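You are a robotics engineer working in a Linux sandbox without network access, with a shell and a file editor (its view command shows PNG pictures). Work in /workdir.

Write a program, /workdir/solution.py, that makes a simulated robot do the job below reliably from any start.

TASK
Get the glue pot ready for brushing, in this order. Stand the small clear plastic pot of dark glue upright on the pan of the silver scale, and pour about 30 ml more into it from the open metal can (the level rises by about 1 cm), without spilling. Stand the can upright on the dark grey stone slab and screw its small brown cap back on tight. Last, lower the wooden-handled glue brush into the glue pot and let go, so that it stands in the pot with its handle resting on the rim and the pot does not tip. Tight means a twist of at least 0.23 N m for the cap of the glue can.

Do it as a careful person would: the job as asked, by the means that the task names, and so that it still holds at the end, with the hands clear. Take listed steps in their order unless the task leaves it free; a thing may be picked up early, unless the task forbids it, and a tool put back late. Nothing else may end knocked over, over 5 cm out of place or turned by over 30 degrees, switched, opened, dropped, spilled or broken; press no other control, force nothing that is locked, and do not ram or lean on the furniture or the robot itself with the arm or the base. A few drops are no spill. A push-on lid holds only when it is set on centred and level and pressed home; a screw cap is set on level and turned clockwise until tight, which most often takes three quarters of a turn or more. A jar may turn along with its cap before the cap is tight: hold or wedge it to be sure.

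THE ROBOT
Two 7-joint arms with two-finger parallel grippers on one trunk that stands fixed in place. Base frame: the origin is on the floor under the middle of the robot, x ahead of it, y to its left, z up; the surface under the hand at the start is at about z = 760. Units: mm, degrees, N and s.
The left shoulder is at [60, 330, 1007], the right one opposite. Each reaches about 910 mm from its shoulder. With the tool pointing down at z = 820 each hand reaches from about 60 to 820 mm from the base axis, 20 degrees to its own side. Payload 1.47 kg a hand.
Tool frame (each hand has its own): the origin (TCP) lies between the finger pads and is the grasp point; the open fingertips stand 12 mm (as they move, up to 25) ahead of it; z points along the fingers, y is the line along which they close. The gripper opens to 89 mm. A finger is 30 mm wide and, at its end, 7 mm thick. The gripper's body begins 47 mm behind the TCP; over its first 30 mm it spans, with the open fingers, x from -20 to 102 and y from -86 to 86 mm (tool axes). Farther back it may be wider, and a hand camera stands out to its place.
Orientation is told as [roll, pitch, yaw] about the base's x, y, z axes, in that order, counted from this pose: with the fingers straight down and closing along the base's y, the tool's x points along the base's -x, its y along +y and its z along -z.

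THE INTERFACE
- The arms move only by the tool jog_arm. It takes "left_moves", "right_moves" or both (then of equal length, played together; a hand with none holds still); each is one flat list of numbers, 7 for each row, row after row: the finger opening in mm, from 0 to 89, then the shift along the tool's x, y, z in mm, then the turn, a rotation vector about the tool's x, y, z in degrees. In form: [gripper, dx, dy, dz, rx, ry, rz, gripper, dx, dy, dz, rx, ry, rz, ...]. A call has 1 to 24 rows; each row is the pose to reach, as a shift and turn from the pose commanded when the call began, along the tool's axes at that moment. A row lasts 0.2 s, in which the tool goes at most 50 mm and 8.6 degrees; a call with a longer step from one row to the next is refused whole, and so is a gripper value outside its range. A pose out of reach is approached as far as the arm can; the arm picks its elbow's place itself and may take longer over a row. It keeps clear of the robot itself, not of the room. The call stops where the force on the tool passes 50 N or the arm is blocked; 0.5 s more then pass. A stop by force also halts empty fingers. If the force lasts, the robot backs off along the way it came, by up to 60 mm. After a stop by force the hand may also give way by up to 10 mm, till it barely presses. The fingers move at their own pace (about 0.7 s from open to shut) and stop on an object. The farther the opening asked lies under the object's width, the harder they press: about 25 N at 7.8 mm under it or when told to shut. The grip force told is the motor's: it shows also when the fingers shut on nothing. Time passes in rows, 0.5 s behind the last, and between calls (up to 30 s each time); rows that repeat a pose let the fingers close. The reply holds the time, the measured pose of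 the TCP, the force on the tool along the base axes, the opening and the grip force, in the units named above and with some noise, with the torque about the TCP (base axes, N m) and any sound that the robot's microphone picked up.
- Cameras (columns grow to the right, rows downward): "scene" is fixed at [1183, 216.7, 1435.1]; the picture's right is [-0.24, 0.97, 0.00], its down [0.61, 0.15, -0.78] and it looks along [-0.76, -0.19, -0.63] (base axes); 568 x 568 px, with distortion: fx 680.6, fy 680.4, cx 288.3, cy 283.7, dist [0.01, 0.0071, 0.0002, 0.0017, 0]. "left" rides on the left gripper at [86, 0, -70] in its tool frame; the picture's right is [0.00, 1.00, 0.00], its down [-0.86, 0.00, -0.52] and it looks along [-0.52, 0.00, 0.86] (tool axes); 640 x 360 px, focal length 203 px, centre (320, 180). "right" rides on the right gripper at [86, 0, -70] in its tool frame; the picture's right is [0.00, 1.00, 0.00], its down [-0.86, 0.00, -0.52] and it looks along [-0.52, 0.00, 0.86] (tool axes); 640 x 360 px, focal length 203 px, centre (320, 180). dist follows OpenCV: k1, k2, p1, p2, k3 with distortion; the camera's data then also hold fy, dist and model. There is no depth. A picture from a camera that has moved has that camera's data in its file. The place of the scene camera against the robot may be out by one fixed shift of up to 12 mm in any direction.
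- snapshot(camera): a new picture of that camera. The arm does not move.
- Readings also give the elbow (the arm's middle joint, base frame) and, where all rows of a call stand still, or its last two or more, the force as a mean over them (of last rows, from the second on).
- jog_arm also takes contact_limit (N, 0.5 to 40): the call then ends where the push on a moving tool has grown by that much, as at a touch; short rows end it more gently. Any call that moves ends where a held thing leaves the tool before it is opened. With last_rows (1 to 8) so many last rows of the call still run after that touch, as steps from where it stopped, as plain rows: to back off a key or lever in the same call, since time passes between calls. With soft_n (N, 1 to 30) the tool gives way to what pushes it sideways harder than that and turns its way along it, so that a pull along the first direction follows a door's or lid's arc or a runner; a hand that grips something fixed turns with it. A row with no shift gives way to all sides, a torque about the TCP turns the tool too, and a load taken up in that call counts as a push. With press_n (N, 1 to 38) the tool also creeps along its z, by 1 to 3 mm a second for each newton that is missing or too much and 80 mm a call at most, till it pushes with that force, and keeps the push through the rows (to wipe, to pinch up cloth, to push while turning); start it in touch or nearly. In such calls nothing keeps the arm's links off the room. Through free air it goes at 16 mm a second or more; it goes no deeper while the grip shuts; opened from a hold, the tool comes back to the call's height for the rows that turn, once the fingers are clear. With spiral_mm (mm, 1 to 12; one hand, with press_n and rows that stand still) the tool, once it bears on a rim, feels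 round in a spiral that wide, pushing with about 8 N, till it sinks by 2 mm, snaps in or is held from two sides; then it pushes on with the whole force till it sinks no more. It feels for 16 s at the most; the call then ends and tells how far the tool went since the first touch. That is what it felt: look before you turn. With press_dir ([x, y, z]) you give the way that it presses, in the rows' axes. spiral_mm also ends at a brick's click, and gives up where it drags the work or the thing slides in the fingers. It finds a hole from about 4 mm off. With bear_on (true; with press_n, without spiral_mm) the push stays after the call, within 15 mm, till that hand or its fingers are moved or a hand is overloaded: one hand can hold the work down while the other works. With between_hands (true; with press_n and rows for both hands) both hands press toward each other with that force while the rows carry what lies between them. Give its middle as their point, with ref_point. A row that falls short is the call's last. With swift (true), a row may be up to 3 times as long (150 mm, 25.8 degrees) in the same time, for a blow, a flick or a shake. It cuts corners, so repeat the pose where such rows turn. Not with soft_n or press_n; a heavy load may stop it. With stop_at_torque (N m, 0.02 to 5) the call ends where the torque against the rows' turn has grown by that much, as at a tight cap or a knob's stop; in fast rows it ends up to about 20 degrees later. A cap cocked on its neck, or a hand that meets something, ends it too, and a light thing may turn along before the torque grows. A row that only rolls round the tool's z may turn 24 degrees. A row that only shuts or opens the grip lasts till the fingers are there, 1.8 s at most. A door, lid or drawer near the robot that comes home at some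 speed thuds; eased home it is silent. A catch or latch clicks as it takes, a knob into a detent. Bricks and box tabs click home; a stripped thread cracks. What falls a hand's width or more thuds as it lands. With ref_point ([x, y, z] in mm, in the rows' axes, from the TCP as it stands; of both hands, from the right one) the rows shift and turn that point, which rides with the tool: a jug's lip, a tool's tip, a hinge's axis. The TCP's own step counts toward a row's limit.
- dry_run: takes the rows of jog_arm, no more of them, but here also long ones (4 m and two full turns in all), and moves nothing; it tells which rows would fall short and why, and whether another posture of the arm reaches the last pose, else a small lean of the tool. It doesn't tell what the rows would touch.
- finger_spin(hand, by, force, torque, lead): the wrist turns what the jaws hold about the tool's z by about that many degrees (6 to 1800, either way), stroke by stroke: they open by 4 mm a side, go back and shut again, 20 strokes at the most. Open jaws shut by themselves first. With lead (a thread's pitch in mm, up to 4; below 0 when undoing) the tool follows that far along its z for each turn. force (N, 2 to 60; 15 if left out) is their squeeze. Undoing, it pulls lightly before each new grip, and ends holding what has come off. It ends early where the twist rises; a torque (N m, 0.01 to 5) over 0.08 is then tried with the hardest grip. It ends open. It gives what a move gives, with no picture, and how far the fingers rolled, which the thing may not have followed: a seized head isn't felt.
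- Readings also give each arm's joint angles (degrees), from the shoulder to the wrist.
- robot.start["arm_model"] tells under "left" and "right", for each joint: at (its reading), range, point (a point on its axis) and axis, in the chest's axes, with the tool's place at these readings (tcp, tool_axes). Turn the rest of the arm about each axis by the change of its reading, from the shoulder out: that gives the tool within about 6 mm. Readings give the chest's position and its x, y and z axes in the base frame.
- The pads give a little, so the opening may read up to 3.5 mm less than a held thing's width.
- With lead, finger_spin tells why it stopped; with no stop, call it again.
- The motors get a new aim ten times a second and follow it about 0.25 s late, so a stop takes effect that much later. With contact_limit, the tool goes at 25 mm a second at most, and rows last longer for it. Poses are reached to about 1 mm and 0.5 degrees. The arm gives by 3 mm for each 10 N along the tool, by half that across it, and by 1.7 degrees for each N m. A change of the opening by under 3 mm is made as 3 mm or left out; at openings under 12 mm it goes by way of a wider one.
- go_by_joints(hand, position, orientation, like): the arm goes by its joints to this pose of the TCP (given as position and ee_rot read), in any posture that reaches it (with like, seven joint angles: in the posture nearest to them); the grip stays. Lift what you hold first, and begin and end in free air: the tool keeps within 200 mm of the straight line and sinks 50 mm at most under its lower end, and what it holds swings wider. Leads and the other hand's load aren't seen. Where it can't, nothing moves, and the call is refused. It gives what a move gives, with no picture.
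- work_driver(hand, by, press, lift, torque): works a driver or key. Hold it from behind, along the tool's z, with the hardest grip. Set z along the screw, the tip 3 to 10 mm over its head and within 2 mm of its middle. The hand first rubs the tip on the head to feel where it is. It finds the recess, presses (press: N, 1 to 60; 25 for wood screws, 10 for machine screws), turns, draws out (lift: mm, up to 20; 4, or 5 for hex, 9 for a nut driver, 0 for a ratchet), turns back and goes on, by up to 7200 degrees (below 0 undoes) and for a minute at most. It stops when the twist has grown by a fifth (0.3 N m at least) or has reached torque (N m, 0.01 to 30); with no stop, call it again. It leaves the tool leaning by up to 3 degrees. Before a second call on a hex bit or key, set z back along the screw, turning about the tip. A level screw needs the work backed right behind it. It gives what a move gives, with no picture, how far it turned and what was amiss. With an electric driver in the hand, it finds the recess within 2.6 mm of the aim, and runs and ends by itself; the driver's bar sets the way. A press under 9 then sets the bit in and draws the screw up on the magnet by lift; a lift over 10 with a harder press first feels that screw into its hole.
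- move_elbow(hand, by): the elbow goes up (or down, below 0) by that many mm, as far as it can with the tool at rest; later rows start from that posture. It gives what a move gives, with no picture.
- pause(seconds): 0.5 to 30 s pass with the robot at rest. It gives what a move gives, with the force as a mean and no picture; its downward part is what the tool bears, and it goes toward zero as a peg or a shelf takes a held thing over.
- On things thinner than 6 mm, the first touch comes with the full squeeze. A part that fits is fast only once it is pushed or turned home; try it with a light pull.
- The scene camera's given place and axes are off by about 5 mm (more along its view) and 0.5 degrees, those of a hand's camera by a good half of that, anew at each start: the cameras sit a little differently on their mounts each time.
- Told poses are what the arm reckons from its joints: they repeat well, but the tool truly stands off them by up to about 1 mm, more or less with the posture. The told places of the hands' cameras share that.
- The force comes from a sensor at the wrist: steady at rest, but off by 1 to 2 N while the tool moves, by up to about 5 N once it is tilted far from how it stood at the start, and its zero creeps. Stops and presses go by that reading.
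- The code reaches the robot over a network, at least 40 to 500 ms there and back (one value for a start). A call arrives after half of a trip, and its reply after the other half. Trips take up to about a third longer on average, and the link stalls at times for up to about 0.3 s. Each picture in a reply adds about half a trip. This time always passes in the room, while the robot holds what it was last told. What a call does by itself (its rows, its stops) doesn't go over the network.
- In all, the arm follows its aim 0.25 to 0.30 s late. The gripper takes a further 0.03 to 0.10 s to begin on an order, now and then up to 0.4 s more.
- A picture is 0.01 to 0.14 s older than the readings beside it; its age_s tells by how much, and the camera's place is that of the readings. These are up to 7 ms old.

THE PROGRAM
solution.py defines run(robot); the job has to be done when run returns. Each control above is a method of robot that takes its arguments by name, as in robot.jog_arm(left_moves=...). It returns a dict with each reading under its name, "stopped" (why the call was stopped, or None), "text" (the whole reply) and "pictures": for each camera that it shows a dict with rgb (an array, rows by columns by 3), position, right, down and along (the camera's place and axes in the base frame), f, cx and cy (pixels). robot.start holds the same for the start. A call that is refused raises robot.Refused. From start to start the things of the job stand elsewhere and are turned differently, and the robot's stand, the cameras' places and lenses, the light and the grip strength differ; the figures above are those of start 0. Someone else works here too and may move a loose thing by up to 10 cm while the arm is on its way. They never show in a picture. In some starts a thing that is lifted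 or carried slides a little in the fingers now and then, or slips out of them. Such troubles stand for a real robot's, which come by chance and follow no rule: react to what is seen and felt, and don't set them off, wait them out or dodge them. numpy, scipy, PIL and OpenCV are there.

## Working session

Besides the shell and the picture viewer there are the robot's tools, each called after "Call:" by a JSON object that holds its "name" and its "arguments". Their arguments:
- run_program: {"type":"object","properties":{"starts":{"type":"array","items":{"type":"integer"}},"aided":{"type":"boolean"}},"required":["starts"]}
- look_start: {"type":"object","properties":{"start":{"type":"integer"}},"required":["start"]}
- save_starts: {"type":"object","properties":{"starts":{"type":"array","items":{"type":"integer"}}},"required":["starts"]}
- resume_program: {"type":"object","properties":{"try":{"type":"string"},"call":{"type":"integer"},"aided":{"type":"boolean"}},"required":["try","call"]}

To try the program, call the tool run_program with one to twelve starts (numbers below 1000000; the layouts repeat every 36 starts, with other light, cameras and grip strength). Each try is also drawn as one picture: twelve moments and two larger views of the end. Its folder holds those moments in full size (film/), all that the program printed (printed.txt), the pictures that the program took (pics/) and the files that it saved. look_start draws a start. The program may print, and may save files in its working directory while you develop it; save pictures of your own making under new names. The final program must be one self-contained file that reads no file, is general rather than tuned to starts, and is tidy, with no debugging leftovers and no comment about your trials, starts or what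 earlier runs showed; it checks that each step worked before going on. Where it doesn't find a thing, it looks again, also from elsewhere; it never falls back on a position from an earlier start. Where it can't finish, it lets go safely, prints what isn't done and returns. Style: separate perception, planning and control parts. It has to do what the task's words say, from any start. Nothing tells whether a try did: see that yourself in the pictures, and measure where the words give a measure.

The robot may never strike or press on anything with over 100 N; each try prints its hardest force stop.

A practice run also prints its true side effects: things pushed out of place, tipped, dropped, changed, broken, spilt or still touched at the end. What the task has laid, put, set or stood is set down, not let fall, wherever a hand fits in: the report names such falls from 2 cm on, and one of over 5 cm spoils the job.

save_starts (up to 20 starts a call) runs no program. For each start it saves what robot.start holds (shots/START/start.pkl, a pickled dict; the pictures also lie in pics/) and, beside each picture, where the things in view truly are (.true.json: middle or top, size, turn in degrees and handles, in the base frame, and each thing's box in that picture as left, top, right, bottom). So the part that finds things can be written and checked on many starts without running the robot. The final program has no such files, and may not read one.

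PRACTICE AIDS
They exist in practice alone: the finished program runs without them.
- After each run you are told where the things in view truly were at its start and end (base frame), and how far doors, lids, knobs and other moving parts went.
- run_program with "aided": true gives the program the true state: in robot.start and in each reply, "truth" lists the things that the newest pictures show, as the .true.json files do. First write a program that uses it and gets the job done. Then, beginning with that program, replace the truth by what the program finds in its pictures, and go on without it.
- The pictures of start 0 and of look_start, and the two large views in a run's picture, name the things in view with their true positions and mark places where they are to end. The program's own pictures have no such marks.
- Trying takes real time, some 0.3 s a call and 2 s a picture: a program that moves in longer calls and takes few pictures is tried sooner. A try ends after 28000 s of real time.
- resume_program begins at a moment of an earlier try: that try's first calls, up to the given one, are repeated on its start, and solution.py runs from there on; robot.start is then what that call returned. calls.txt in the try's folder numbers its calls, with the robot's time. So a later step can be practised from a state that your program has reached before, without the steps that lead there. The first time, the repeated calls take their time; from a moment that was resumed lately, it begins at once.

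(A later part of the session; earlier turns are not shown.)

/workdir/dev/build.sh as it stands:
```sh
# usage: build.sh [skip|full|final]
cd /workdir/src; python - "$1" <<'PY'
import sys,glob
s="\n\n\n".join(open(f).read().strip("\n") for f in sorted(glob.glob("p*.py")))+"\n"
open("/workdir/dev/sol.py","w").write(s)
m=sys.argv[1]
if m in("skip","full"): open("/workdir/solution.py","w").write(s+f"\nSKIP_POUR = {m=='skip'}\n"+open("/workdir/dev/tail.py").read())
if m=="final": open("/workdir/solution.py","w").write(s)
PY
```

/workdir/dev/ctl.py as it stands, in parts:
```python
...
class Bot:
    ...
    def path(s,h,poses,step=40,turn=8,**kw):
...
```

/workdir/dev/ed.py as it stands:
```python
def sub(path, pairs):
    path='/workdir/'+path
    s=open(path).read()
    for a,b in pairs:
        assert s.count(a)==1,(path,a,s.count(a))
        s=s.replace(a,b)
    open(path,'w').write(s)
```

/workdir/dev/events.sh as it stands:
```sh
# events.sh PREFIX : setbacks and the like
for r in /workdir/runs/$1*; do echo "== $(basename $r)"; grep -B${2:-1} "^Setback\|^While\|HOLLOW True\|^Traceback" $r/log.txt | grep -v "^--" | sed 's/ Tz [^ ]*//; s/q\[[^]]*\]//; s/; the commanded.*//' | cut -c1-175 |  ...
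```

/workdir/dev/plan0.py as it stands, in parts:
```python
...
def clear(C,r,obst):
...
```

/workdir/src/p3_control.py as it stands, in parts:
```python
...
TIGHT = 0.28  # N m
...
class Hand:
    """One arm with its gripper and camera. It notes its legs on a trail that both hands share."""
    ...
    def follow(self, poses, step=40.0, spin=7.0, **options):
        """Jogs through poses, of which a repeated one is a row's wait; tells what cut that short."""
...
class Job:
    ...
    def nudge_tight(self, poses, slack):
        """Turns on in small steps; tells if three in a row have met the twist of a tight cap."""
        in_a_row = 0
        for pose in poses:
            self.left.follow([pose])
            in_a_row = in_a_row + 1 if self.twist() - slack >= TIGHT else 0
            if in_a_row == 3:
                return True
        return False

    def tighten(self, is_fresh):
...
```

Call:
{"name": "resume_program", "arguments": {"try": "025_start74", "call": 109}}

```text
start 74: the program ran to its end; ended at 342 s after 112 calls; force stops 0; side effects: none; picture: runs/027_start74/film.png
truly, at the start (base frame, mm): glue pot middle [414.0, 140.0, 791.0], turned -2.0 degrees; glue scale pan top [618.0, 220.0, 778.0], turned -90.0 degrees; refill can of glue middle [513.0, -82.0, 843.0], turned -48.0 degrees; granite slab top [714.0, -55.0, 789.0], turned 100.0 degrees; glue brush middle [545.0, -230.0, 765.0], turned 90.0 degrees; glue pot top [414.0, 140.0, 764.0], turned -2.0 degrees; cap of the glue can middle [430.0, -230.0, 767.0], turned 90.0 degrees; glue scale tare button middle [514.0, 165.0, 779.0], slid to -0.0 (shut 0.0, open 2.0); lid of the glue pot middle [390.0, 280.0, 766.0], turned 90.0 degrees; glue scale middle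 [600.0, 220.0, 769.0], turned -90.0 degrees; blunt bone folder middle [630.0, -371.0, 763.0], turned 102.0 degrees; granite slab middle [714.0, -55.0, 775.0], turned 100.0 degrees; crepe rubber block middle [390.0, -480.0, 769.0], turned 90.0 degrees
truly, at the end (base frame, mm): glue pot middle [611.0, 212.0, 809.0], turned -2.0 degrees; glue scale pan top [618.0, 220.0, 778.0], turned -90.0 degrees; refill can of glue middle [709.0, -54.0, 873.0], turned -41.0 degrees; glue brush middle [618.0, 239.0, 849.0], turned 124.0 degrees; glue pot top [611.0, 212.0, 782.0], turned -2.0 degrees; nozzle cap of the new glue bottle middle [370.0, -600.0, 898.0], turned 90.0 degrees; crepe rubber block middle [390.0, -480.0, 769.0], turned 90.0 degrees; glue scale tare button middle [514.0, 165.0, 779.0], slid to -0.0 (shut 0.0, open 2.0); lid of the glue pot middle [390.0, 280.0, 766.0], turned 90.0 degrees; new glue bottle middle [370.0, -600.0, 819.0], turned 90.0 degrees; glue scale middle [600.0, 220.0, 769.0], turned -90.0 degrees; cap of the glue can middle [709.0, -54.0, 951.0], turned -145.0 degrees; blunt bone folder middle [630.0, -371.0, 763.0], turned 102.0 degrees
truly, parts that move: glue scale tare button slides from 0 (shut) to 2 (open) mm: -0 at the start, -0 to -0 on the way, -0 at the end
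RESUMED; keys ['stopped', 'text', 't', 'chest position', 'chest axes', 'pictures', 'arm_model']
Done: the pot has had 30 ml of glue.
real 1384
```

```bash
cd /workdir; s=027_start74; n=$(grep -n stop_at_torque runs/$s/log.txt | tail -1 | cut -d: -f1); sed -n "$((n-6)),$((n+10))p" runs/$s/log.txt | sed 's/q\[[^]]*\]//; s/; the commanded.*//' | cut -c1-190
```

```text
   58 t257 jog l [703.  -55.1 975.6]  F[0.  0.3 0. ] Tz -0.03,0.09 gap 48.0/0.1   
   59 t259 jog l [702.7 -54.4 975.3]  F[ 0.2  0.5 -0.2] Tz -0.01,0.07 gap 36.9/26.1   
   60 t261 jog l [704.7 -49.9 975.2]  F[ 1.8 -1.9  1.7] Tz 0.19,0.01 gap 36.9/25.5 {'stop_at_torque': 0.28}  
   61 t262 jog l [705.1 -49.  974.1]  F[-0.3 -0.3 -0.2] Tz 0.05,0.03 gap 48.8/0.1   
   62 t265 jog l [701.9 -54.3 975.3]  F[0.2 0.3 0.1] Tz -0.03,0.11 gap 48.8/0.1   
   63 t266 jog l [701.9 -54.1 975.2]  F[-0.1 -0.1 -0.3] Tz 0.02,0.09 gap 36.9/25.5   
   64 t268 jog l [702.4 -52.9 975.1]  F[-1.   0.2  0.9] Tz -0.37,0.45 gap 36.9/25.7 {'stop_at_torque': 0.28} stopped in row 3 (left hand): the torque grew by the amount asked
   65 t268 jog l [703.1 -53.4 975. ]  F[-0.9  1.  -0.2] Tz 0.25,-0.14 gap 36.9/25.4   
   66 t269 jog l [703.1 -53.  975.1]  F[-1.2  0.3 -0.7] Tz 0.38,-0.28 gap 36.9/25.7   
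   67 t270 jog l [703.1 -52.7 975.1]  F[-1.   0.6 -0.2] Tz 0.38,-0.3 gap 36.9/25.3   
   68 t271 jog l [703.4 -52.4 975.2]  F[-1.1 -0.1 -0.4] Tz 0.43,-0.39 gap 36.9/25.5   
   69 t272 jog l [703.5 -52.4 975.2]  F[-0.3  0.1  0. ] Tz 0.01,0.06 gap 54.8/0.0   
   70 t273 jog l [ 661.5  -32.4 1026.3]  F[-0.1  0.2 -0.8] Tz -0.02,0.11 gap 54.8/0.1   
   71 t274 jog l [ 660.6  -32.9 1050.3]  F[-0.1  0.1 -0.2] Tz -0.01,0.09 gap 54.8/0.0   
   72 t276 jog l [ 660.5  -32.8 1050.1]  F[-0.1  0.3 -0.3] Tz -0.02,0.02 gap 88.8/0.0   
   route enter room 45 
   73 t280 go_ l [ 479.8  250.  1159.8]  F[ 0.   0.1 -0.4] Tz -0.01,0.03 gap 88.8/0.1   
```

```bash
cd /workdir; python - <<'E'
import sys; sys.path.insert(0,'dev')
from ed import sub
sub('src/p3_control.py',[('''        """Turns on in small steps; tells if three in a row have met the twist of a tight cap."""
        in_a_row = 0
        for pose in poses:
            self.left.follow([pose])
            in_a_row = in_a_row + 1 if self.twist() - slack >= TIGHT else 0
            if in_a_row == 3:
                return True
        return False
''','''        """Turns on in small steps; tells if two in a row have met the twist of a tight cap."""
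        twist = 0.0
        for pose in poses:
            self.left.follow([pose])
            before, twist = twist, self.twist() - slack
            if min(before, twist) >= TIGHT:
                return True
        return False
''')])
E
sh dev/build.sh full; cat >> solution.py <<'E'

_f, _once = Hand.follow, [True]
def _follow(self, poses, **k):
    if "stop_at_torque" in k and _once:
        _once.clear(); _f(self, poses[:4]); return "forced"
    return _f(self, poses, **k)
Hand.follow = _follow
E
```

```text
(no output)
```

Call:
{"name": "resume_program", "arguments": {"try": "025_start74", "call": 109}}

```text
start 74: the program ran to its end; ended at 693 s after 329 calls; force stops 0; side effects: none; picture: runs/028_start74/film.png
truly, at the start (base frame, mm): glue pot middle [414.0, 140.0, 791.0], turned -2.0 degrees; glue scale pan top [618.0, 220.0, 778.0], turned -90.0 degrees; refill can of glue middle [513.0, -82.0, 843.0], turned -48.0 degrees; granite slab top [714.0, -55.0, 789.0], turned 100.0 degrees; glue brush middle [545.0, -230.0, 765.0], turned 90.0 degrees; glue pot top [414.0, 140.0, 764.0], turned -2.0 degrees; cap of the glue can middle [430.0, -230.0, 767.0], turned 90.0 degrees; glue scale tare button middle [514.0, 165.0, 779.0], slid to -0.0 (shut 0.0, open 2.0); lid of the glue pot middle [390.0, 280.0, 766.0], turned 90.0 degrees; glue scale middle [600.0, 220.0, 769.0], turned -90.0 degrees; blunt bone folder middle [630.0, -371.0, 763.0], turned 102.0 degrees; granite slab middle [714.0, -55.0, 775.0], turned 100.0 degrees; crepe rubber block middle [390.0, -480.0, 769.0], turned 90.0 degrees
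truly, at the end (base frame, mm): glue pot middle [611.0, 209.0, 809.0], turned 0.0 degrees; glue scale pan top [618.0, 220.0, 778.0], turned -90.0 degrees; refill can of glue middle [709.0, -54.0, 873.0], turned -42.0 degrees; glue brush middle [611.0, 238.0, 848.0], turned 90.0 degrees; glue pot top [611.0, 209.0, 782.0], turned 0.0 degrees; nozzle cap of the new glue bottle middle [370.0, -600.0, 898.0], turned 90.0 degrees; crepe rubber block middle [390.0, -480.0, 769.0], turned 90.0 degrees; glue scale tare button middle [514.0, 165.0, 779.0], slid to -0.0 (shut 0.0, open 2.0); lid of the glue pot middle [390.0, 280.0, 766.0], turned 90.0 degrees; new glue bottle middle [370.0, -600.0, 819.0], turned 90.0 degrees; glue scale middle [600.0, 220.0, 769.0], turned -90.0 degrees; cap of the glue can middle [709.0, -54.0, 951.0], turned -32.0 degrees; blunt bone folder middle [630.0, -371.0, 763.0], turned 102.0 degrees
truly, parts that move: glue scale tare button slides from 0 (shut) to 2 (open) mm: -0 at the start, -0 to -0 on the way, -0 at the end
RESUMED; keys ['stopped', 'text', 't', 'chest position', 'chest axes', 'pictures', 'arm_model']
Setback: the cap has left the fingers.
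Setback: the cap has left the fingers.
Setback: the cap sits cocked on the neck.
Done: the pot has had 30 ml of glue.
real 1460
```

```bash
cd /workdir; s=028_start74; grep -B5 -A3 "^Setback" runs/$s/log.txt | sed 's/q\[[^]]*\]//; s/; the commanded.*//' | cut -c1-170; grep "STEP\|HOLLOW" runs/$s/log.txt | tr '\n' ';'; n=$(grep -n stop_at_torque runs/$s/log.txt | tail -1 | cut -d: -f1); echo; sed -n "$((n-2)),$((n+5))p" runs/$s/log.txt | sed 's/q\[[^]]*\]//; s/; the commanded.*//' | cut -c1-190
```

```text
   23 t192 jog l [ 424.7 -227.8  790.2]  F[-0.6  0.1 -0.1] Tz 0.04,0.0 gap 54.8/0.0 {'contact_limit': 5}  
   24 t194 jog l [ 424.6 -227.7  790.2]  F[-0.6  0.  -0.1] Tz 0.05,0.0 gap 36.9/25.7   
   25 t195 jog l [ 424.9 -228.3  810.3]  F[-0.4  0.1 -0.3] Tz 0.02,0.0 gap 36.9/26.4   
   26 t196 jog l [ 424.2 -226.9  835.1]  F[-0.3 -0.2 -0.8] Tz 0.04,0.0 gap 36.9/25.7   
   27 t200 jog l [517.5  32.2 834.2]  F[ 0.2  0.  -0.6] Tz 0.0,0.0 gap 0.0/16.1  stopped in row 15 (left hand): the held thing left the tool
Setback: the cap has left the fingers.
   28 t201 jog l [517.4  31.7 834.5]  F[-0.3 -0.4 -0.3] Tz 0.05,0.01 gap 55.2/0.0   
   29 t202 jog l [475.1  51.4 886.8]  F[-0.3 -0.3 -0.3] Tz 0.03,0.0 gap 55.2/0.1   
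   30 t204 jog l [ 474.7   51.4 1050.7]  F[-0.4  0.1 -0.5] Tz 0.01,-0.01 gap 55.2/0.1   
--
   85 t290 jog l [432.9  82.7 787.1]  F[ 0.2  0.3 -0.2] Tz -0.03,-0.01 gap 54.5/0.0 {'contact_limit': 5}  
   86 t291 jog l [432.7  82.6 787. ]  F[ 0.1  0.2 -0.2] Tz -0.02,-0.01 gap 36.9/26.3   
   87 t292 jog l [432.9  82.6 797.2]  F[ 0.   0.1 -0.6] Tz -0.01,-0.01 gap 36.9/25.6   
   88 t293 jog l [432.1  83.7 835.4]  F[ 0.1 -0.1  0.5] Tz 0.0,0.0 gap 36.9/26.2   
   89 t294 jog l [434.8  80.9 834.9]  F[-0.4 -0.3 -0.3] Tz 0.05,0.0 gap 0.0/21.0  stopped in row 3 (left hand): the held thing left the tool
Setback: the cap has left the fingers.
   90 t295 jog l [434.9  81.1 834.9]  F[-0.2 -0.1 -0.4] Tz 0.03,0.0 gap 54.8/0.0   
   91 t297 jog l [403.  119.2 885. ]  F[-0.5  0.2 -0.4] Tz 0.03,0.0 gap 54.8/0.0   
   92 t299 jog l [ 402.9  118.7 1049.6]  F[-0.6 -0.4 -0.7] Tz 0.07,0.0 gap 54.8/0.0   
--
   v190 n1 L790 p625 can at [708.4 -54.6 873. ] az 0 score 0.73
  191 t456 jog l [705.6 -56.8 996.7]  F[-0.6  0.2 -0.5] Tz -0.04,-0.13 gap 36.9/26.2   
  192 t457 jog l [706.3 -56.5 984.5]  F[-0.6 -0.1  0.3] Tz -0.01,-0.11 gap 36.9/26.1 {'contact_limit': 4} stopped in row 6 (left hand): the force on the tool changed by a
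  193 t466 jog l [705.7 -55.1 974.5]  F[-1.2  0.4  0.7] Tz -0.06,-0.1 gap 36.9/25.7 {'press_n': 8} stopped in row 3 (left hand): it sank and bears again, or is held from 
  194 t469 jog l [705.3 -53.7 974.6]  F[1.1 1.3 1.8] Tz -0.07,-0.11 gap 36.9/25.4   
Setback: the cap sits cocked on the neck.
  195 t470 jog l [705.3 -54.9 974.9]  F[-0.4  0.9  2.8] Tz -0.02,-0.07 gap 36.9/26.0   
  196 t471 jog l [704.9 -57.  995.8]  F[-0.7  0.1 -0.3] Tz -0.03,-0.16 gap 36.9/26.0   
  197 t473 jog l [ 653.5  -62.9 1015.8]  F[-0.8  0.2 -0.2] Tz -0.04,-0.11 gap 36.9/25.6   
STEP cap_can real 42;   HOLLOW False;STEP cap_can real 134;   HOLLOW True;STEP cap_can real 240;STEP cap_can real 372;   HOLLOW True;STEP cap_can real 469;STEP cap_can real 623;   HOLLOW False;STEP cap_can real 976;   HOLLOW False;STEP stand_brush real 1333;STEP None real 1460;
  281 t619 jog l [707.  -55.7 974.2]  F[-0.4  0.3  0. ] Tz -0.05,-0.15 gap 48.4/0.1   
  282 t621 jog l [706.6 -55.6 974.4]  F[-1.2  1.5  0.4] Tz 0.12,-0.27 gap 36.9/25.4   
  283 t622 jog l [706.1 -53.9 974.2]  F[-0.8  1.1  0.7] Tz -0.28,0.06 gap 36.9/25.8 {'stop_at_torque': 0.28} stopped in row 4 (left hand): the torque grew by the amount asked
  284 t623 jog l [706.8 -54.9 974.4]  F[-1.7  1.4  0.5] Tz 0.26,-0.48 gap 36.9/25.1   
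  285 t624 jog l [706.6 -54.6 974.3]  F[-0.7 -0.2  0.3] Tz 0.41,-0.6 gap 36.9/25.8   
  286 t625 jog l [706.9 -54.4 974.3]  F[-0.2 -0.3  0.2] Tz 0.02,-0.19 gap 54.8/0.0   
  287 t626 jog l [ 660.8  -44.8 1025.9]  F[ 0.1  0.7 -0.4] Tz -0.09,-0.18 gap 54.5/0.0   
  288 t627 jog l [ 661.   -45.8 1049.6]  F[-0.3  0.1 -0.2] Tz -0.01,-0.17 gap 54.5/0.1   
```

View /workdir/runs/028_start74/film.png

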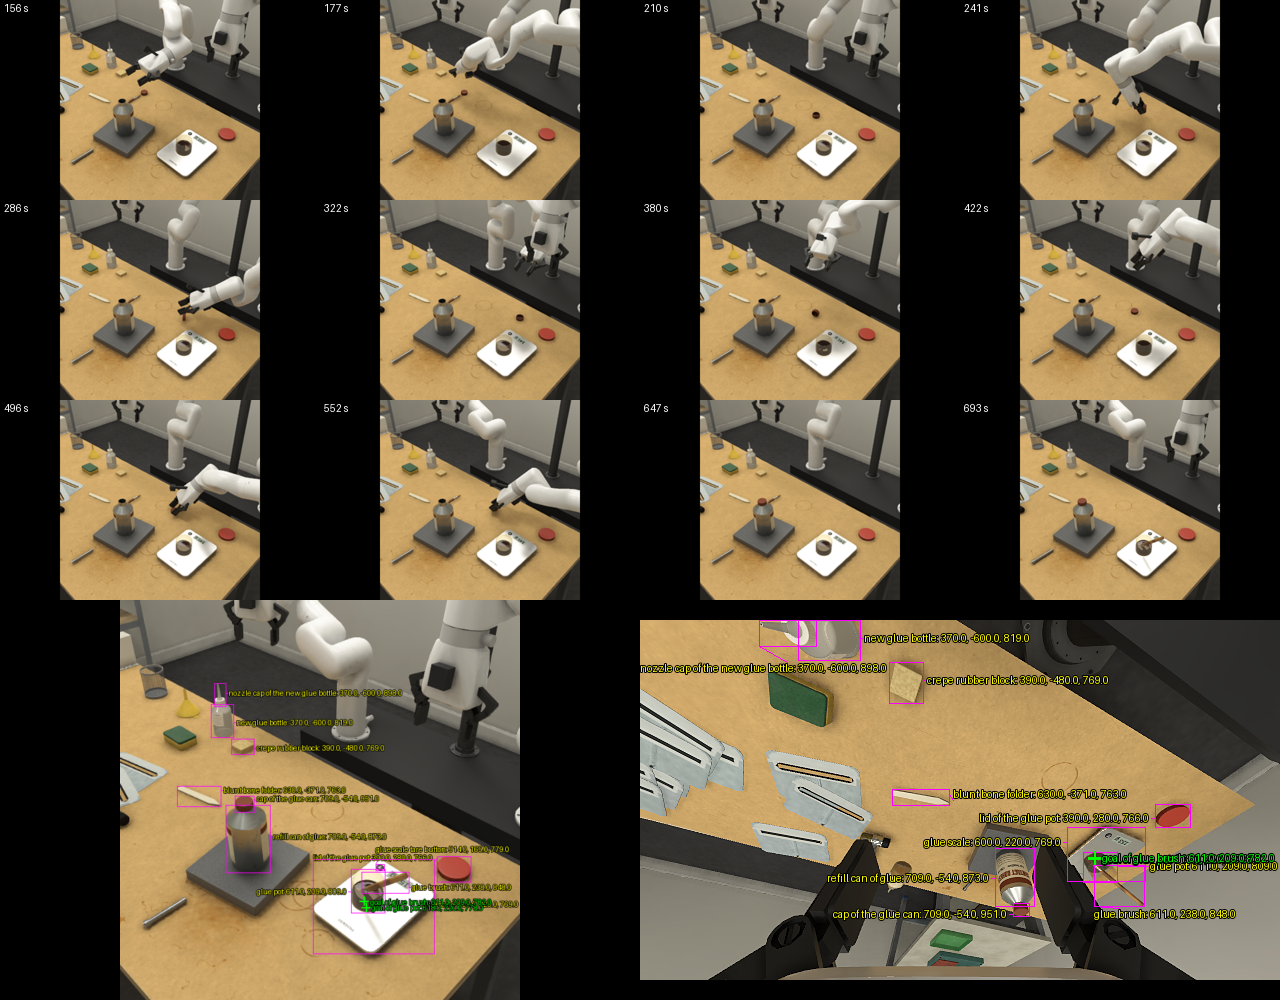

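```bash
cd /workdir; sh dev/build.sh full; tail -3 solution.py; cp -r src src_v029
```

```text
    try: _run(_Spy(robot))
    except Exception: print(_tb.format_exc()); raise
    print(f"real {_tm.time() - _t0:.0f}")
```

Call:
{"name": "run_program", "arguments": {"starts": [85,86,87,88,89,90,91,92,93,94,95,96]}}

```text
start 85: the program ran to its end; ended at 376 s after 220 calls; force stops 0; side effects: none; picture: runs/029_start85/film.png
truly, at the start (base frame, mm): glue pot middle [410.0, 35.0, 791.0], turned 7.0 degrees; glue scale pan top [618.0, 170.0, 778.0], turned -90.0 degrees; refill can of glue middle [512.0, -67.0, 843.0], turned 8.0 degrees; granite slab top [859.0, -1.0, 789.0], turned 92.0 degrees; glue brush middle [545.0, -280.0, 765.0], turned 90.0 degrees; glue pot top [410.0, 35.0, 764.0], turned 7.0 degrees; lid of the glue pot middle [390.0, 230.0, 766.0], turned 90.0 degrees; glue scale tare button middle [514.0, 115.0, 779.0], slid to -0.0 (shut 0.0, open 2.0); glue scale middle [600.0, 170.0, 769.0], turned -90.0 degrees; cap of the glue can middle [430.0, -280.0, 767.0], turned 90.0 degrees
truly, at the end (base frame, mm): glue pot middle [619.0, 161.0, 809.0], turned 8.0 degrees; glue scale pan top [618.0, 170.0, 778.0], turned -90.0 degrees; refill can of glue middle [813.0, 30.0, 873.0], turned 6.0 degrees; granite slab top [859.0, -1.0, 789.0], turned 92.0 degrees; glue brush middle [647.0, 165.0, 849.0], turned 139.0 degrees; glue pot top [619.0, 161.0, 782.0], turned 8.0 degrees; nozzle cap of the new glue bottle middle [370.0, -650.0, 898.0], turned 90.0 degrees; lid of the glue pot middle [390.0, 230.0, 766.0], turned 90.0 degrees; crepe rubber block middle [390.0, -530.0, 769.0], turned 90.0 degrees; glue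 scale tare button middle [514.0, 115.0, 779.0], slid to -0.0 (shut 0.0, open 2.0); glue scale middle [600.0, 170.0, 769.0], turned -90.0 degrees; new glue bottle middle [370.0, -650.0, 819.0], turned 90.0 degrees; cap of the glue can middle [813.0, 30.0, 951.0], turned -89.0 degrees; blunt bone folder middle [630.0, -420.0, 763.0], turned 102.0 degrees
truly, parts that move: glue scale tare button slides from 0 (shut) to 2 (open) mm: -0 at the start, -0 to -0 on the way, -0 at the end
Done: the pot has had 29 ml of glue.
real 1568

start 86: the program ran to its end; ended at 341 s after 230 calls; force stops 0; side effects: none; picture: runs/029_start86/film.png
truly, at the start (base frame, mm): glue pot middle [531.0, 227.0, 791.0], turned 146.0 degrees; glue scale pan top [718.0, 270.0, 778.0], turned -90.0 degrees; refill can of glue middle [587.0, 33.0, 843.0], turned -89.0 degrees; granite slab top [827.0, 11.0, 789.0], turned 89.0 degrees; glue brush middle [645.0, -180.0, 765.0], turned 90.0 degrees; glue pot top [531.0, 227.0, 764.0], turned 146.0 degrees; cap of the glue can middle [530.0, -180.0, 767.0], turned 90.0 degrees; lid of the glue pot middle [490.0, 330.0, 766.0], turned 90.0 degrees; glue scale tare button middle [614.0, 215.0, 779.0], slid to -0.0 (shut 0.0, open 2.0); crepe rubber block middle [490.0, -430.0, 769.0], turned 90.0 degrees; nozzle cap of the new glue bottle middle [470.0, -550.0, 898.0], turned 90.0 degrees; glue scale middle [700.0, 270.0, 769.0], turned -90.0 degrees
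truly, at the end (base frame, mm): glue pot middle [710.0, 262.0, 809.0], turned 147.0 degrees; glue scale pan top [718.0, 270.0, 778.0], turned -90.0 degrees; refill can of glue middle [778.0, 25.0, 873.0], turned -105.0 degrees; granite slab top [827.0, 11.0, 789.0], turned 89.0 degrees; glue brush middle [734.0, 246.0, 849.0], turned 89.0 degrees; glue pot top [710.0, 262.0, 782.0], turned 147.0 degrees; nozzle cap of the new glue bottle middle [470.0, -550.0, 898.0], turned 90.0 degrees; new glue bottle middle [470.0, -550.0, 819.0], turned 90.0 degrees; crepe rubber block middle [490.0, -430.0, 769.0], turned 90.0 degrees; lid of the glue pot middle [490.0, 330.0, 766.0], turned 90.0 degrees; glue scale tare button middle [614.0, 215.0, 779.0], slid to -0.0 (shut 0.0, open 2.0); cap of the glue can middle [778.0, 25.0, 951.0], turned -141.0 degrees; glue scale middle [700.0, 270.0, 769.0], turned -90.0 degrees
truly, parts that move: glue scale tare button slides from 0 (shut) to 2 (open) mm: -0 at the start, -0 to -0 on the way, -0 at the end
Done: the pot has had 28 ml of glue.
real 1465

start 87: the program ran to its end; ended at 376 s after 242 calls; force stops 0; side effects: none; picture: runs/029_start87/film.png
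truly, at the start (base frame, mm): glue pot middle [476.0, 154.0, 791.0], turned -149.0 degrees; glue scale pan top [668.0, 220.0, 778.0], turned -90.0 degrees; refill can of glue middle [503.0, -1.0, 843.0], turned 135.0 degrees; granite slab top [697.0, -103.0, 789.0], turned 0.0 degrees; glue brush middle [595.0, -230.0, 765.0], turned 90.0 degrees; glue pot top [476.0, 154.0, 764.0], turned -149.0 degrees; lid of the glue pot middle [440.0, 280.0, 766.0], turned 90.0 degrees; cap of the glue can middle [480.0, -230.0, 767.0], turned 90.0 degrees; glue scale tare button middle [564.0, 165.0, 779.0], slid to -0.0 (shut 0.0, open 2.0); glue scale middle [650.0, 220.0, 769.0], turned -90.0 degrees
truly, at the end (base frame, mm): glue pot middle [659.0, 207.0, 809.0], turned -148.0 degrees; glue scale pan top [668.0, 220.0, 778.0], turned -90.0 degrees; refill can of glue middle [686.0, -99.0, 873.0], turned 120.0 degrees; glue brush middle [659.0, 234.0, 849.0], turned 147.0 degrees; glue pot top [659.0, 207.0, 782.0], turned -148.0 degrees; nozzle cap of the new glue bottle middle [420.0, -600.0, 898.0], turned 90.0 degrees; crepe rubber block middle [440.0, -480.0, 769.0], turned 90.0 degrees; lid of the glue pot middle [440.0, 280.0, 766.0], turned 90.0 degrees; glue scale tare button middle [564.0, 165.0, 779.0], slid to -0.0 (shut 0.0, open 2.0); new glue bottle middle [420.0, -600.0, 819.0], turned 90.0 degrees; glue scale middle [650.0, 220.0, 769.0], turned -90.0 degrees; cap of the glue can middle [686.0, -99.0, 951.0], turned -147.0 degrees
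truly, parts that move: glue scale tare button slides from 0 (shut) to 2 (open) mm: -0 at the start, -0 to -0 on the way, -0 at the end
Setback: the fingers met something on their way round the brush.
Done: the pot has had 32 ml of glue.
real 1572

start 88: the program ran to its end; ended at 536 s after 291 calls; force stops 0; side effects: none; picture: runs/029_start88/film.png
truly, at the start (base frame, mm): glue pot middle [478.0, 122.0, 791.0], turned 107.0 degrees; glue scale pan top [668.0, 170.0, 778.0], turned -90.0 degrees; refill can of glue middle [520.0, -150.0, 843.0], turned 90.0 degrees; granite slab top [682.0, -77.0, 789.0], turned 91.0 degrees; glue brush middle [595.0, -280.0, 765.0], turned 90.0 degrees; glue pot top [478.0, 122.0, 764.0], turned 107.0 degrees; lid of the glue pot middle [440.0, 230.0, 766.0], turned 90.0 degrees; cap of the glue can middle [480.0, -280.0, 767.0], turned 90.0 degrees; glue scale tare button middle [564.0, 115.0, 779.0], slid to -0.0 (shut 0.0, open 2.0)
truly, at the end (base frame, mm): glue pot middle [665.0, 157.0, 809.0], turned 110.0 degrees; glue scale pan top [668.0, 170.0, 778.0], turned -90.0 degrees; refill can of glue middle [684.0, -75.0, 873.0], turned 104.0 degrees; granite slab top [682.0, -77.0, 789.0], turned 91.0 degrees; glue brush middle [690.0, 145.0, 849.0], turned 121.0 degrees; glue pot top [665.0, 157.0, 782.0], turned 110.0 degrees; nozzle cap of the new glue bottle middle [420.0, -650.0, 898.0], turned 90.0 degrees; lid of the glue pot middle [440.0, 230.0, 766.0], turned 90.0 degrees; crepe rubber block middle [440.0, -530.0, 769.0], turned 90.0 degrees; glue scale tare button middle [564.0, 115.0, 779.0], slid to -0.0 (shut 0.0, open 2.0); glue scale middle [650.0, 170.0, 769.0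], turned -90.0 degrees; new glue bottle middle [420.0, -650.0, 819.0], turned 90.0 degrees; cap of the glue can middle [684.0, -75.0, 951.0], turned -105.0 degrees
truly, parts that move: glue scale tare button slides from 0 (shut) to 2 (open) mm: -0 at the start, -0 to -0 on the way, -0 at the end
Setback: the cap hasn't gone over the neck.
While clearing the hands: the left hand didn't get there: it fell short.
Done: the pot has had 28 ml of glue.
real 1921

start 89: the program ran to its end; ended at 343 s after 207 calls; force stops 0; side effects: none; picture: runs/029_start89/film.png
truly, at the start (base frame, mm): glue pot middle [411.0, 168.0, 791.0], turned 120.0 degrees; glue scale pan top [618.0, 220.0, 778.0], turned -90.0 degrees; refill can of glue middle [488.0, -36.0, 843.0], turned -78.0 degrees; granite slab top [686.0, -77.0, 789.0], turned 102.0 degrees; glue brush middle [545.0, -230.0, 765.0], turned 90.0 degrees; glue pot top [411.0, 168.0, 764.0], turned 120.0 degrees; lid of the glue pot middle [390.0, 280.0, 766.0], turned 90.0 degrees; glue scale tare button middle [514.0, 165.0, 779.0], slid to -0.0 (shut 0.0, open 2.0); cap of the glue can middle [430.0, -230.0, 767.0], turned 90.0 degrees; glue scale middle [600.0, 220.0, 769.0], turned -90.0 degrees
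truly, at the end (base frame, mm): glue pot middle [612.0, 208.0, 809.0], turned 121.0 degrees; glue scale pan top [618.0, 220.0, 778.0], turned -90.0 degrees; refill can of glue middle [685.0, -84.0, 873.0], turned -91.0 degrees; granite slab top [686.0, -77.0, 789.0], turned 102.0 degrees; glue brush middle [597.0, 232.0, 849.0], turned 180.0 degrees; glue pot top [612.0, 208.0, 782.0], turned 121.0 degrees; nozzle cap of the new glue bottle middle [370.0, -600.0, 898.0], turned 90.0 degrees; crepe rubber block middle [390.0, -480.0, 769.0], turned 90.0 degrees; glue scale tare button middle [514.0, 165.0, 779.0], slid to -0.0 (shut 0.0, open 2.0); lid of the glue pot middle [390.0, 280.0, 766.0], turned 90.0 degrees; new glue bottle middle [370.0, -600.0, 819.0], turned 90.0 degrees; glue scale middle [600.0, 220.0, 769.0], turned -90.0 degrees; cap of the glue can middle [685.0, -84.0, 951.0], turned -143.0 degrees; blunt bone folder middle [630.0, -371.0, 763.0], turned 102.0 degrees
truly, parts that move: glue scale tare button slides from 0 (shut) to 2 (open) mm: -0 at the start, -0 to -0 on the way, -0 at the end
Done: the pot has had 30 ml of glue.
real 1570

start 90: the program ran to its end; ended at 364 s after 214 calls; force stops 0; side effects: none; picture: runs/029_start90/film.png
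truly, at the start (base frame, mm): glue pot middle [455.0, 119.0, 791.0], turned 14.0 degrees; glue scale pan top [618.0, 270.0, 778.0], turned -90.0 degrees; refill can of glue middle [475.0, 2.0, 843.0], turned -178.0 degrees; granite slab top [651.0, 39.0, 789.0], turned -100.0 degrees; glue brush middle [545.0, -180.0, 765.0], turned 90.0 degrees; glue pot top [455.0, 119.0, 764.0], turned 14.0 degrees; cap of the glue can middle [430.0, -180.0, 767.0], turned 90.0 degrees; glue scale tare button middle [514.0, 215.0, 779.0], slid to -0.0 (shut 0.0, open 2.0); lid of the glue pot middle [390.0, 330.0, 766.0], turned 90.0 degrees; crepe rubber block middle [390.0, -430.0, 769.0], turned 90.0 degrees
truly, at the end (base frame, mm): glue pot middle [620.0, 256.0, 809.0], turned -20.0 degrees; glue scale pan top [618.0, 270.0, 778.0], turned -90.0 degrees; refill can of glue middle [651.0, 39.0, 873.0], turned 175.0 degrees; glue brush middle [650.0, 251.0, 847.0], turned 80.0 degrees; glue pot top [620.0, 256.0, 782.0], turned -20.0 degrees; nozzle cap of the new glue bottle middle [370.0, -550.0, 898.0], turned 90.0 degrees; cap of the glue can middle [651.0, 39.0, 951.0], turned -115.0 degrees; crepe rubber block middle [390.0, -430.0, 769.0], turned 90.0 degrees; new glue bottle middle [370.0, -550.0, 819.0], turned 90.0 degrees; glue scale tare button middle [514.0, 215.0, 779.0], slid to -0.0 (shut 0.0, open 2.0); glue scale middle [600.0, 270.0, 769.0], turned -90.0 degrees; lid of the glue pot middle [390.0, 330.0, 766.0], turned 90.0 degrees; sponge middle [500.0, -600.0, 776.0]; blunt bone folder middle [630.0, -320.0, 763.0], turned 102.0 degrees
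truly, parts that move: glue scale tare button slides from 0 (shut) to 2 (open) mm: -0 at the start, -0 to -0 on the way, -0 at the end
Done: the pot has had 30 ml of glue.
real 1569

start 91: the program ran to its end; ended at 419 s after 253 calls; force stops 0; side effects: none; picture: runs/029_start91/film.png
truly, at the start (base frame, mm): glue pot middle [482.0, 17.0, 791.0], turned 71.0 degrees; glue scale pan top [668.0, 220.0, 778.0], turned -90.0 degrees; refill can of glue middle [569.0, -112.0, 843.0], turned -36.0 degrees; granite slab top [908.0, 77.0, 789.0], turned -9.0 degrees; glue brush middle [595.0, -230.0, 765.0], turned 90.0 degrees; glue pot top [482.0, 17.0, 764.0], turned 71.0 degrees; cap of the glue can middle [480.0, -230.0, 767.0], turned 90.0 degrees; lid of the glue pot middle [440.0, 280.0, 766.0], turned 90.0 degrees; glue scale tare button middle [564.0, 165.0, 779.0], slid to -0.0 (shut 0.0, open 2.0)
truly, at the end (base frame, mm): glue pot middle [662.0, 211.0, 809.0], turned 104.0 degrees; glue scale pan top [668.0, 220.0, 778.0], turned -90.0 degrees; refill can of glue middle [848.0, 38.0, 873.0], turned -31.0 degrees; granite slab top [908.0, 77.0, 789.0], turned -9.0 degrees; glue brush middle [688.0, 199.0, 848.0], turned 143.0 degrees; glue pot top [662.0, 211.0, 782.0], turned 104.0 degrees; nozzle cap of the new glue bottle middle [420.0, -600.0, 898.0], turned 90.0 degrees; crepe rubber block middle [440.0, -480.0, 769.0], turned 90.0 degrees; lid of the glue pot middle [440.0, 280.0, 766.0], turned 90.0 degrees; glue scale tare button middle [564.0, 165.0, 779.0], slid to -0.0 (shut 0.0, open 2.0); new glue bottle middle [420.0, -600.0, 819.0], turned 90.0 degrees; glue scale middle [650.0, 220.0, 769.0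], turned -90.0 degrees
truly, parts that move: glue scale tare button slides from 0 (shut) to 2 (open) mm: -0 at the start, -0 to -0 on the way, -0 at the end
Setback: the glue pot has moved in the fingers.
Done: the pot has had 30 ml of glue.
real 1688

start 92: the program ran to its end; ended at 340 s after 224 calls; force stops 0; side effects: none; picture: runs/029_start92/film.png
truly, at the start (base frame, mm): glue pot middle [498.0, -16.0, 791.0], turned 41.0 degrees; glue scale pan top [668.0, 170.0, 778.0], turned -90.0 degrees; refill can of glue middle [520.0, -150.0, 843.0], turned 90.0 degrees; granite slab top [715.0, -75.0, 789.0], turned -86.0 degrees; glue brush middle [595.0, -280.0, 765.0], turned 90.0 degrees; glue pot top [498.0, -16.0, 764.0], turned 41.0 degrees; lid of the glue pot middle [440.0, 230.0, 766.0], turned 90.0 degrees; glue scale tare button middle [564.0, 115.0, 779.0], slid to -0.0 (shut 0.0, open 2.0); cap of the glue can middle [480.0, -280.0, 767.0], turned 90.0 degrees; glue scale middle [650.0, 170.0, 769.0], turned -90.0 degrees
truly, at the end (base frame, mm): glue pot middle [660.0, 159.0, 809.0], turned 5.0 degrees; glue scale pan top [668.0, 170.0, 778.0], turned -90.0 degrees; refill can of glue middle [703.0, -69.0, 873.0], turned 90.0 degrees; granite slab top [715.0, -75.0, 789.0], turned -86.0 degrees; glue brush middle [642.0, 181.0, 847.0], turned 128.0 degrees; glue pot top [660.0, 159.0, 782.0], turned 5.0 degrees; nozzle cap of the new glue bottle middle [420.0, -650.0, 898.0], turned 90.0 degrees; lid of the glue pot middle [440.0, 230.0, 766.0], turned 90.0 degrees; crepe rubber block middle [440.0, -530.0, 769.0], turned 90.0 degrees; glue scale tare button middle [564.0, 115.0, 779.0], slid to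 -0.0 (shut 0.0, open 2.0); glue scale middle [650.0, 170.0, 769.0], turned -90.0 degrees; new glue bottle middle [420.0, -650.0, 819.0], turned 90.0 degrees; cap of the glue can middle [703.0, -69.0, 951.0], turned -175.0 degrees
truly, parts that move: glue scale tare button slides from 0 (shut) to 2 (open) mm: -0 at the start, -0 to -0 on the way, -0 at the end
Done: the pot has had 30 ml of glue.
real 1540

start 93: the program ran to its end; ended at 342 s after 207 calls; force stops 0; side effects: none; picture: runs/029_start93/film.png
truly, at the start (base frame, mm): glue pot middle [551.0, 78.0, 791.0], turned 95.0 degrees; glue scale pan top [668.0, 220.0, 778.0], turned -90.0 degrees; refill can of glue middle [570.0, -95.0, 843.0], turned -80.0 degrees; granite slab top [779.0, -9.0, 789.0], turned 20.0 degrees; glue brush middle [595.0, -230.0, 765.0], turned 90.0 degrees; glue pot top [551.0, 78.0, 764.0], turned 95.0 degrees; lid of the glue pot middle [440.0, 280.0, 766.0], turned 90.0 degrees; glue scale tare button middle [564.0, 165.0, 779.0], slid to -0.0 (shut 0.0, open 2.0); cap of the glue can middle [480.0, -230.0, 767.0], turned 90.0 degrees; glue scale middle [650.0, 220.0, 769.0], turned -90.0 degrees
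truly, at the end (base frame, mm): glue pot middle [658.0, 210.0, 809.0], turned 75.0 degrees; glue scale pan top [668.0, 220.0, 778.0], turned -90.0 degrees; refill can of glue middle [746.0, 3.0, 873.0], turned -78.0 degrees; granite slab top [779.0, -9.0, 789.0], turned 20.0 degrees; glue brush middle [657.0, 239.0, 847.0], turned 88.0 degrees; glue pot top [658.0, 210.0, 782.0], turned 75.0 degrees; nozzle cap of the new glue bottle middle [420.0, -600.0, 898.0], turned 90.0 degrees; crepe rubber block middle [440.0, -480.0, 769.0], turned 90.0 degrees; lid of the glue pot middle [440.0, 280.0, 766.0], turned 90.0 degrees; glue scale tare button middle [564.0, 165.0, 779.0], slid to -0.0 (shut 0.0, open 2.0); new glue bottle middle [420.0, -600.0, 819.0], turned 90.0 degrees; cap of the glue can middle [746.0, 3.0, 951.0], turned -170.0 degrees; glue scale middle [650.0, 220.0, 769.0], turned -90.0 degrees
truly, parts that move: glue scale tare button slides from 0 (shut) to 2 (open) mm: -0 at the start, -0 to -0 on the way, -0 at the end
Done: the pot has had 30 ml of glue.
real 1477

start 94: the program ran to its end; ended at 306 s after 205 calls; force stops 0; side effects: none; picture: runs/029_start94/film.png
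truly, at the start (base frame, mm): glue pot middle [423.0, 56.0, 791.0], turned 146.0 degrees; glue scale pan top [618.0, 220.0, 778.0], turned -90.0 degrees; refill can of glue middle [496.0, -71.0, 843.0], turned -105.0 degrees; granite slab top [699.0, -14.0, 789.0], turned -156.0 degrees; glue brush middle [545.0, -230.0, 765.0], turned 90.0 degrees; glue pot top [423.0, 56.0, 764.0], turned 146.0 degrees; glue scale tare button middle [514.0, 165.0, 779.0], slid to -0.0 (shut 0.0, open 2.0); lid of the glue pot middle [390.0, 280.0, 766.0], turned 90.0 degrees; cap of the glue can middle [430.0, -230.0, 767.0], turned 90.0 degrees; glue scale middle [600.0, 220.0, 769.0], turned -90.0 degrees
truly, at the end (base frame, mm): glue pot middle [607.0, 208.0, 809.0], turned 148.0 degrees; glue scale pan top [618.0, 220.0, 778.0], turned -90.0 degrees; refill can of glue middle [693.0, -14.0, 873.0], turned -111.0 degrees; glue brush middle [593.0, 232.0, 848.0], turned 170.0 degrees; glue pot top [607.0, 208.0, 782.0], turned 148.0 degrees; nozzle cap of the new glue bottle middle [370.0, -600.0, 898.0], turned 90.0 degrees; crepe rubber block middle [390.0, -480.0, 769.0], turned 90.0 degrees; glue scale tare button middle [514.0, 165.0, 779.0], slid to -0.0 (shut 0.0, open 2.0); cap of the glue can middle [693.0, -14.0, 951.0], turned -128.0 degrees; lid of the glue pot middle [390.0, 280.0, 766.0], turned 90.0 degrees; new glue bottle middle [370.0, -600.0, 819.0], turned 90.0 degrees; glue scale middle [600.0, 220.0, 769.0], turned -90.0 degrees; blunt bone folder middle [630.0, -370.0, 763.0], turned 102.0 degrees
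truly, parts that move: glue scale tare button slides from 0 (shut) to 2 (open) mm: -0 at the start, -0 to -0 on the way, -0 at the end
Done: the pot has had 30 ml of glue.
real 1430

start 95: the program ran to its end; ended at 411 s after 250 calls; force stops 0; side effects: none; picture: runs/029_start95/film.png
truly, at the start (base frame, mm): glue pot middle [480.0, 68.0, 791.0], turned 59.0 degrees; glue scale pan top [668.0, 170.0, 778.0], turned -90.0 degrees; refill can of glue middle [505.0, -59.0, 843.0], turned 18.0 degrees; granite slab top [769.0, -135.0, 789.0], turned -87.0 degrees; glue brush middle [595.0, -280.0, 765.0], turned 90.0 degrees; glue pot top [480.0, 68.0, 764.0], turned 59.0 degrees; lid of the glue pot middle [440.0, 230.0, 766.0], turned 90.0 degrees; cap of the glue can middle [480.0, -280.0, 767.0], turned 90.0 degrees; glue scale tare button middle [564.0, 115.0, 779.0], slid to -0.0 (shut 0.0, open 2.0); glue scale middle [650.0, 170.0, 769.0], turned -90.0 degrees
truly, at the end (base frame, mm): glue pot middle [667.0, 158.0, 809.0], turned 35.0 degrees; glue scale pan top [668.0, 170.0, 778.0], turned -90.0 degrees; refill can of glue middle [719.0, -89.0, 873.0], turned 10.0 degrees; granite slab top [769.0, -135.0, 789.0], turned -87.0 degrees; glue brush middle [694.0, 149.0, 849.0], turned 114.0 degrees; glue pot top [667.0, 158.0, 782.0], turned 35.0 degrees; nozzle cap of the new glue bottle middle [420.0, -650.0, 898.0], turned 90.0 degrees; lid of the glue pot middle [440.0, 230.0, 766.0], turned 90.0 degrees; crepe rubber block middle [440.0, -530.0, 769.0], turned 90.0 degrees; glue scale tare button middle [564.0, 115.0, 779.0], slid to -0.0 (shut 0.0, open 2.0); glue scale middle [650.0, 170.0, 769.0], turned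 -90.0 degrees; new glue bottle middle [420.0, -650.0, 819.0], turned 90.0 degrees
truly, parts that move: glue scale tare button slides from 0 (shut) to 2 (open) mm: -0 at the start, -0 to -0 on the way, -0 at the end
Setback: the cap has left the fingers.
Done: the pot has had 30 ml of glue.
real 1626

start 96: the program ran to its end; ended at 316 s after 210 calls; force stops 0; side effects: none; picture: runs/029_start96/film.png
truly, at the start (base frame, mm): glue pot middle [359.0, 122.0, 791.0], turned 135.0 degrees; glue scale pan top [568.0, 220.0, 778.0], turned -90.0 degrees; refill can of glue middle [500.0, -33.0, 843.0], turned 162.0 degrees; granite slab top [829.0, 113.0, 789.0], turned 173.0 degrees; glue brush middle [495.0, -230.0, 765.0], turned 90.0 degrees; glue pot top [359.0, 122.0, 764.0], turned 135.0 degrees; glue scale tare button middle [464.0, 165.0, 779.0], slid to -0.0 (shut 0.0, open 2.0); lid of the glue pot middle [340.0, 280.0, 766.0], turned 90.0 degrees; cap of the glue can middle [380.0, -230.0, 767.0], turned 90.0 degrees; glue scale middle [550.0, 220.0, 769.0], turned -90.0 degrees
truly, at the end (base frame, mm): glue pot middle [567.0, 212.0, 809.0], turned 138.0 degrees; glue scale pan top [568.0, 220.0, 778.0], turned -90.0 degrees; refill can of glue middle [772.0, 71.0, 873.0], turned 158.0 degrees; granite slab top [829.0, 113.0, 789.0], turned 173.0 degrees; glue brush middle [560.0, 239.0, 848.0], turned 168.0 degrees; glue pot top [567.0, 212.0, 782.0], turned 138.0 degrees; nozzle cap of the new glue bottle middle [320.0, -600.0, 898.0], turned 90.0 degrees; crepe rubber block middle [340.0, -480.0, 769.0], turned 90.0 degrees; glue scale tare button middle [464.0, 165.0, 779.0], slid to -0.0 (shut 0.0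, open 2.0); glue scale middle [550.0, 220.0, 769.0], turned -90.0 degrees; cap of the glue can middle [772.0, 71.0, 951.0], turned -112.0 degrees; new glue bottle middle [320.0, -600.0, 819.0], turned 90.0 degrees; lid of the glue pot middle [340.0, 280.0, 766.0], turned 90.0 degrees; blunt bone folder middle [580.0, -371.0, 763.0], turned 102.0 degrees
truly, parts that move: glue scale tare button slides from 0 (shut) to 2 (open) mm: -0 at the start, -0 to -0 on the way, -0 at the end
Done: the pot has had 30 ml of glue.
real 1499
```

```bash
cd /workdir; for s in 87 88; do echo "== $s"; grep -B14 -A4 "^Setback\|^While" runs/029_start$s/log.txt | sed 's/; the commanded.*//; s/ Tz [^ ]*//' | cut -c1-215; done
```

```text
== 87
  184 t288 go_ r [ 390.  -370.6 1140.3] q[-55 -36  29 116  21  94 126] F[ 0.3  0.5 -0.4] gap 88.8/0.1   
   route enter room 49 q[ -93   74  144  114  -52  121 -139]
  185 t290 go_ l [ 380.   420.5 1140.1] q[ -97   72  143  114  -50  117 -142] F[ 0.  -0.5  0. ] gap 88.8/0.1   
   route leave room 16 q[ 21  18 -13  80   4  82   8]
  186 t295 go_ r [ 618.4 -231.3 1049.5] q[ 20  19 -13  80   4  82   8] F[ 0.3 -0.4 -0.4] gap 88.8/0.1   
  187 t296 jog r [ 618.6 -231.4 1049.9] q[ 20  19 -12  80   4  82   8] F[0.3 0.  0. ] gap 26.7/0.0   
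   v188 n1 L760 p625 brush at [ 594.2 -230.2  765.5] az 0 score 0.53
  189 t298 jog r [ 618.9 -230.4  917.2] q[ 20  21 -11  98   5  61   7] F[0.1 0.2 0.6] gap 26.7/0.1   
   v190 n1 L760 p625 brush at [ 593.5 -230.   765.5] az 1 score 0.56
  191 t300 jog r [ 617.4 -230.   841. ] q[ 19  27 -10 103   6  51   5] F[0.5 0.2 0. ] gap 26.7/0.1   
   v192 n1 L760 p625 brush at [ 593.7 -230.1  765.5] az 0 score 0.64
  193 t301 jog r [ 618.9 -229.6  820.9] q[ 19  29 -10 104   7  48   6] F[0.4 0.  0.2] gap 26.7/0.1   
  194 t303 jog r [ 618.6 -229.4  807.3] q[ 19  30 -10 104   7  46   5] F[0.2 0.2 0.2] gap 26.7/0.1 {'contact_limit': 5} stopped in row 5 (right hand): the force on the tool changed by as much as was asked
  195 t304 jog r [ 618.8 -229.4  807.4] q[ 19  30 -10 104   7  46   5] F[0.1 0.  0.6] gap 26.7/0.1 {'contact_limit': 5} stopped in row 2 (right hand): the force on the tool changed by as much as was asked
Setback: the fingers met something on their way round the brush.
  196 t305 jog r [ 616.9 -230.4  820.3] q[ 19  28 -10 104   6  48   6] F[ 0.3  0.1 -0.2] gap 26.7/0.0   
  197 t306 jog r [ 616.8 -229.7  841.2] q[ 19  26 -10 104   6  50   6] F[ 0.6 -0.1 -0.3] gap 26.7/0.1   
  198 t307 jog r [ 617.5 -230.3  916. ] q[ 19  21 -10  98   4  61   7] F[ 0.1  0.1 -0.2] gap 26.7/0.1   
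  199 t308 jog r [ 617.6 -231.8 1049.3] q[ 18  18 -10  81   3  82   9] F[ 0.2 -0.1 -0.1] gap 26.7/0.1   
== 88
   v135 n1 L790 p625 can at [682.6 -76.  873. ] az 0 score 0.88
  136 t223 jog r [616.5 -73.9 899.9] q[ -12   32   51  130 -143   74  143] F[-1.3 -5.1 -0.3] gap 88.7/0.0   
   v137 n1 L790 p625 can at [678.6 -75.8 873. ] az 0 score 0.80
  138 t225 jog r [616.2 -73.6 845.3] q[  -9   42   46  129 -148   81  145] F[-0.8 -4.5 -0.4] gap 88.7/0.1   
  139 t228 jog r [676.5 -76.4 844.8] q[  -8   46   43  118 -152   74  142] F[-1.4 -4.9  0. ] gap 88.7/0.0 {'contact_limit': 5}  
  140 t230 jog r [676.3 -76.2 845.2] q[  -8   46   43  118 -152   74  142] F[-1.1 -4.7 -0.1] gap 84.3/27.7   
   route leave room 7 q[ -4  12  40 109 -57  41  79]
  141 t233 jog l [ 614.6   40.4 1016. ] q[ -4  12  40 109 -57  41  78] F[-0.1 -0.3  1.1] gap 36.4/27.1   
  142 t235 jog l [ 629.7  -82.2 1016.7] q[ 15  33  40  83 -66  59  83] F[-0.1 -0.2  1.2] gap 36.7/27.0   
   v143 n1 L986 p400 cap at [632.5 -81.1 993.7] az 0 score 0.83
   v144 n1 L790 p625 can at [683.6 -76.8 873. ] az 0 score 0.88
  145 t238 jog l [681.2 -78.9 996.8] q[ 16  41  37  74 -68  58  79] F[-0.2  0.1  1.1] gap 36.7/27.5   
  146 t239 jog l [682.  -78.4 989.5] q[ 17  41  36  74 -68  57  80] F[0.2 0.  1.9] gap 36.7/27.7 {'contact_limit': 4} stopped in row 4 (left hand): the force on the tool changed by as much as was asked
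  147 t257 jog l [683.1 -75.  988.1] q[ 17  40  35  76 -67  54  80] F[-4.1  0.   9.1] gap 36.7/27.8 {'press_n': 8}  
Setback: the cap hasn't gone over the neck.
  148 t259 jog l [683.3 -74.7 990.8] q[ 18  40  34  74 -66  56  79] F[-0.2  0.   1.3] gap 36.7/27.5   
While clearing the hands: the left hand didn't get there: it fell short.
  149 t260 jog l [ 628.5  -82.7 1016.2] q[ 18  32  36  83 -64  58  83] F[-0.2 -0.1  1.1] gap 36.7/27.2   
  150 t264 jog l [ 614.6   40.1 1015.2] q[  1  12  35 109 -56  41  78] F[-0.1  0.2  1.3] gap 36.7/27.5   
  151 t267 jog l [472.9 111.5 834.6] q[  -2    5   29  143 -114   18  130] F[-0.3  0.1  1.2] gap 36.7/27.6   
  152 t268 jog r [676.2 -76.3 845.2] q[  -8   46   43  118 -152   74  142] F[-1.1 -4.9 -0.6] gap 88.7/0.1   
```

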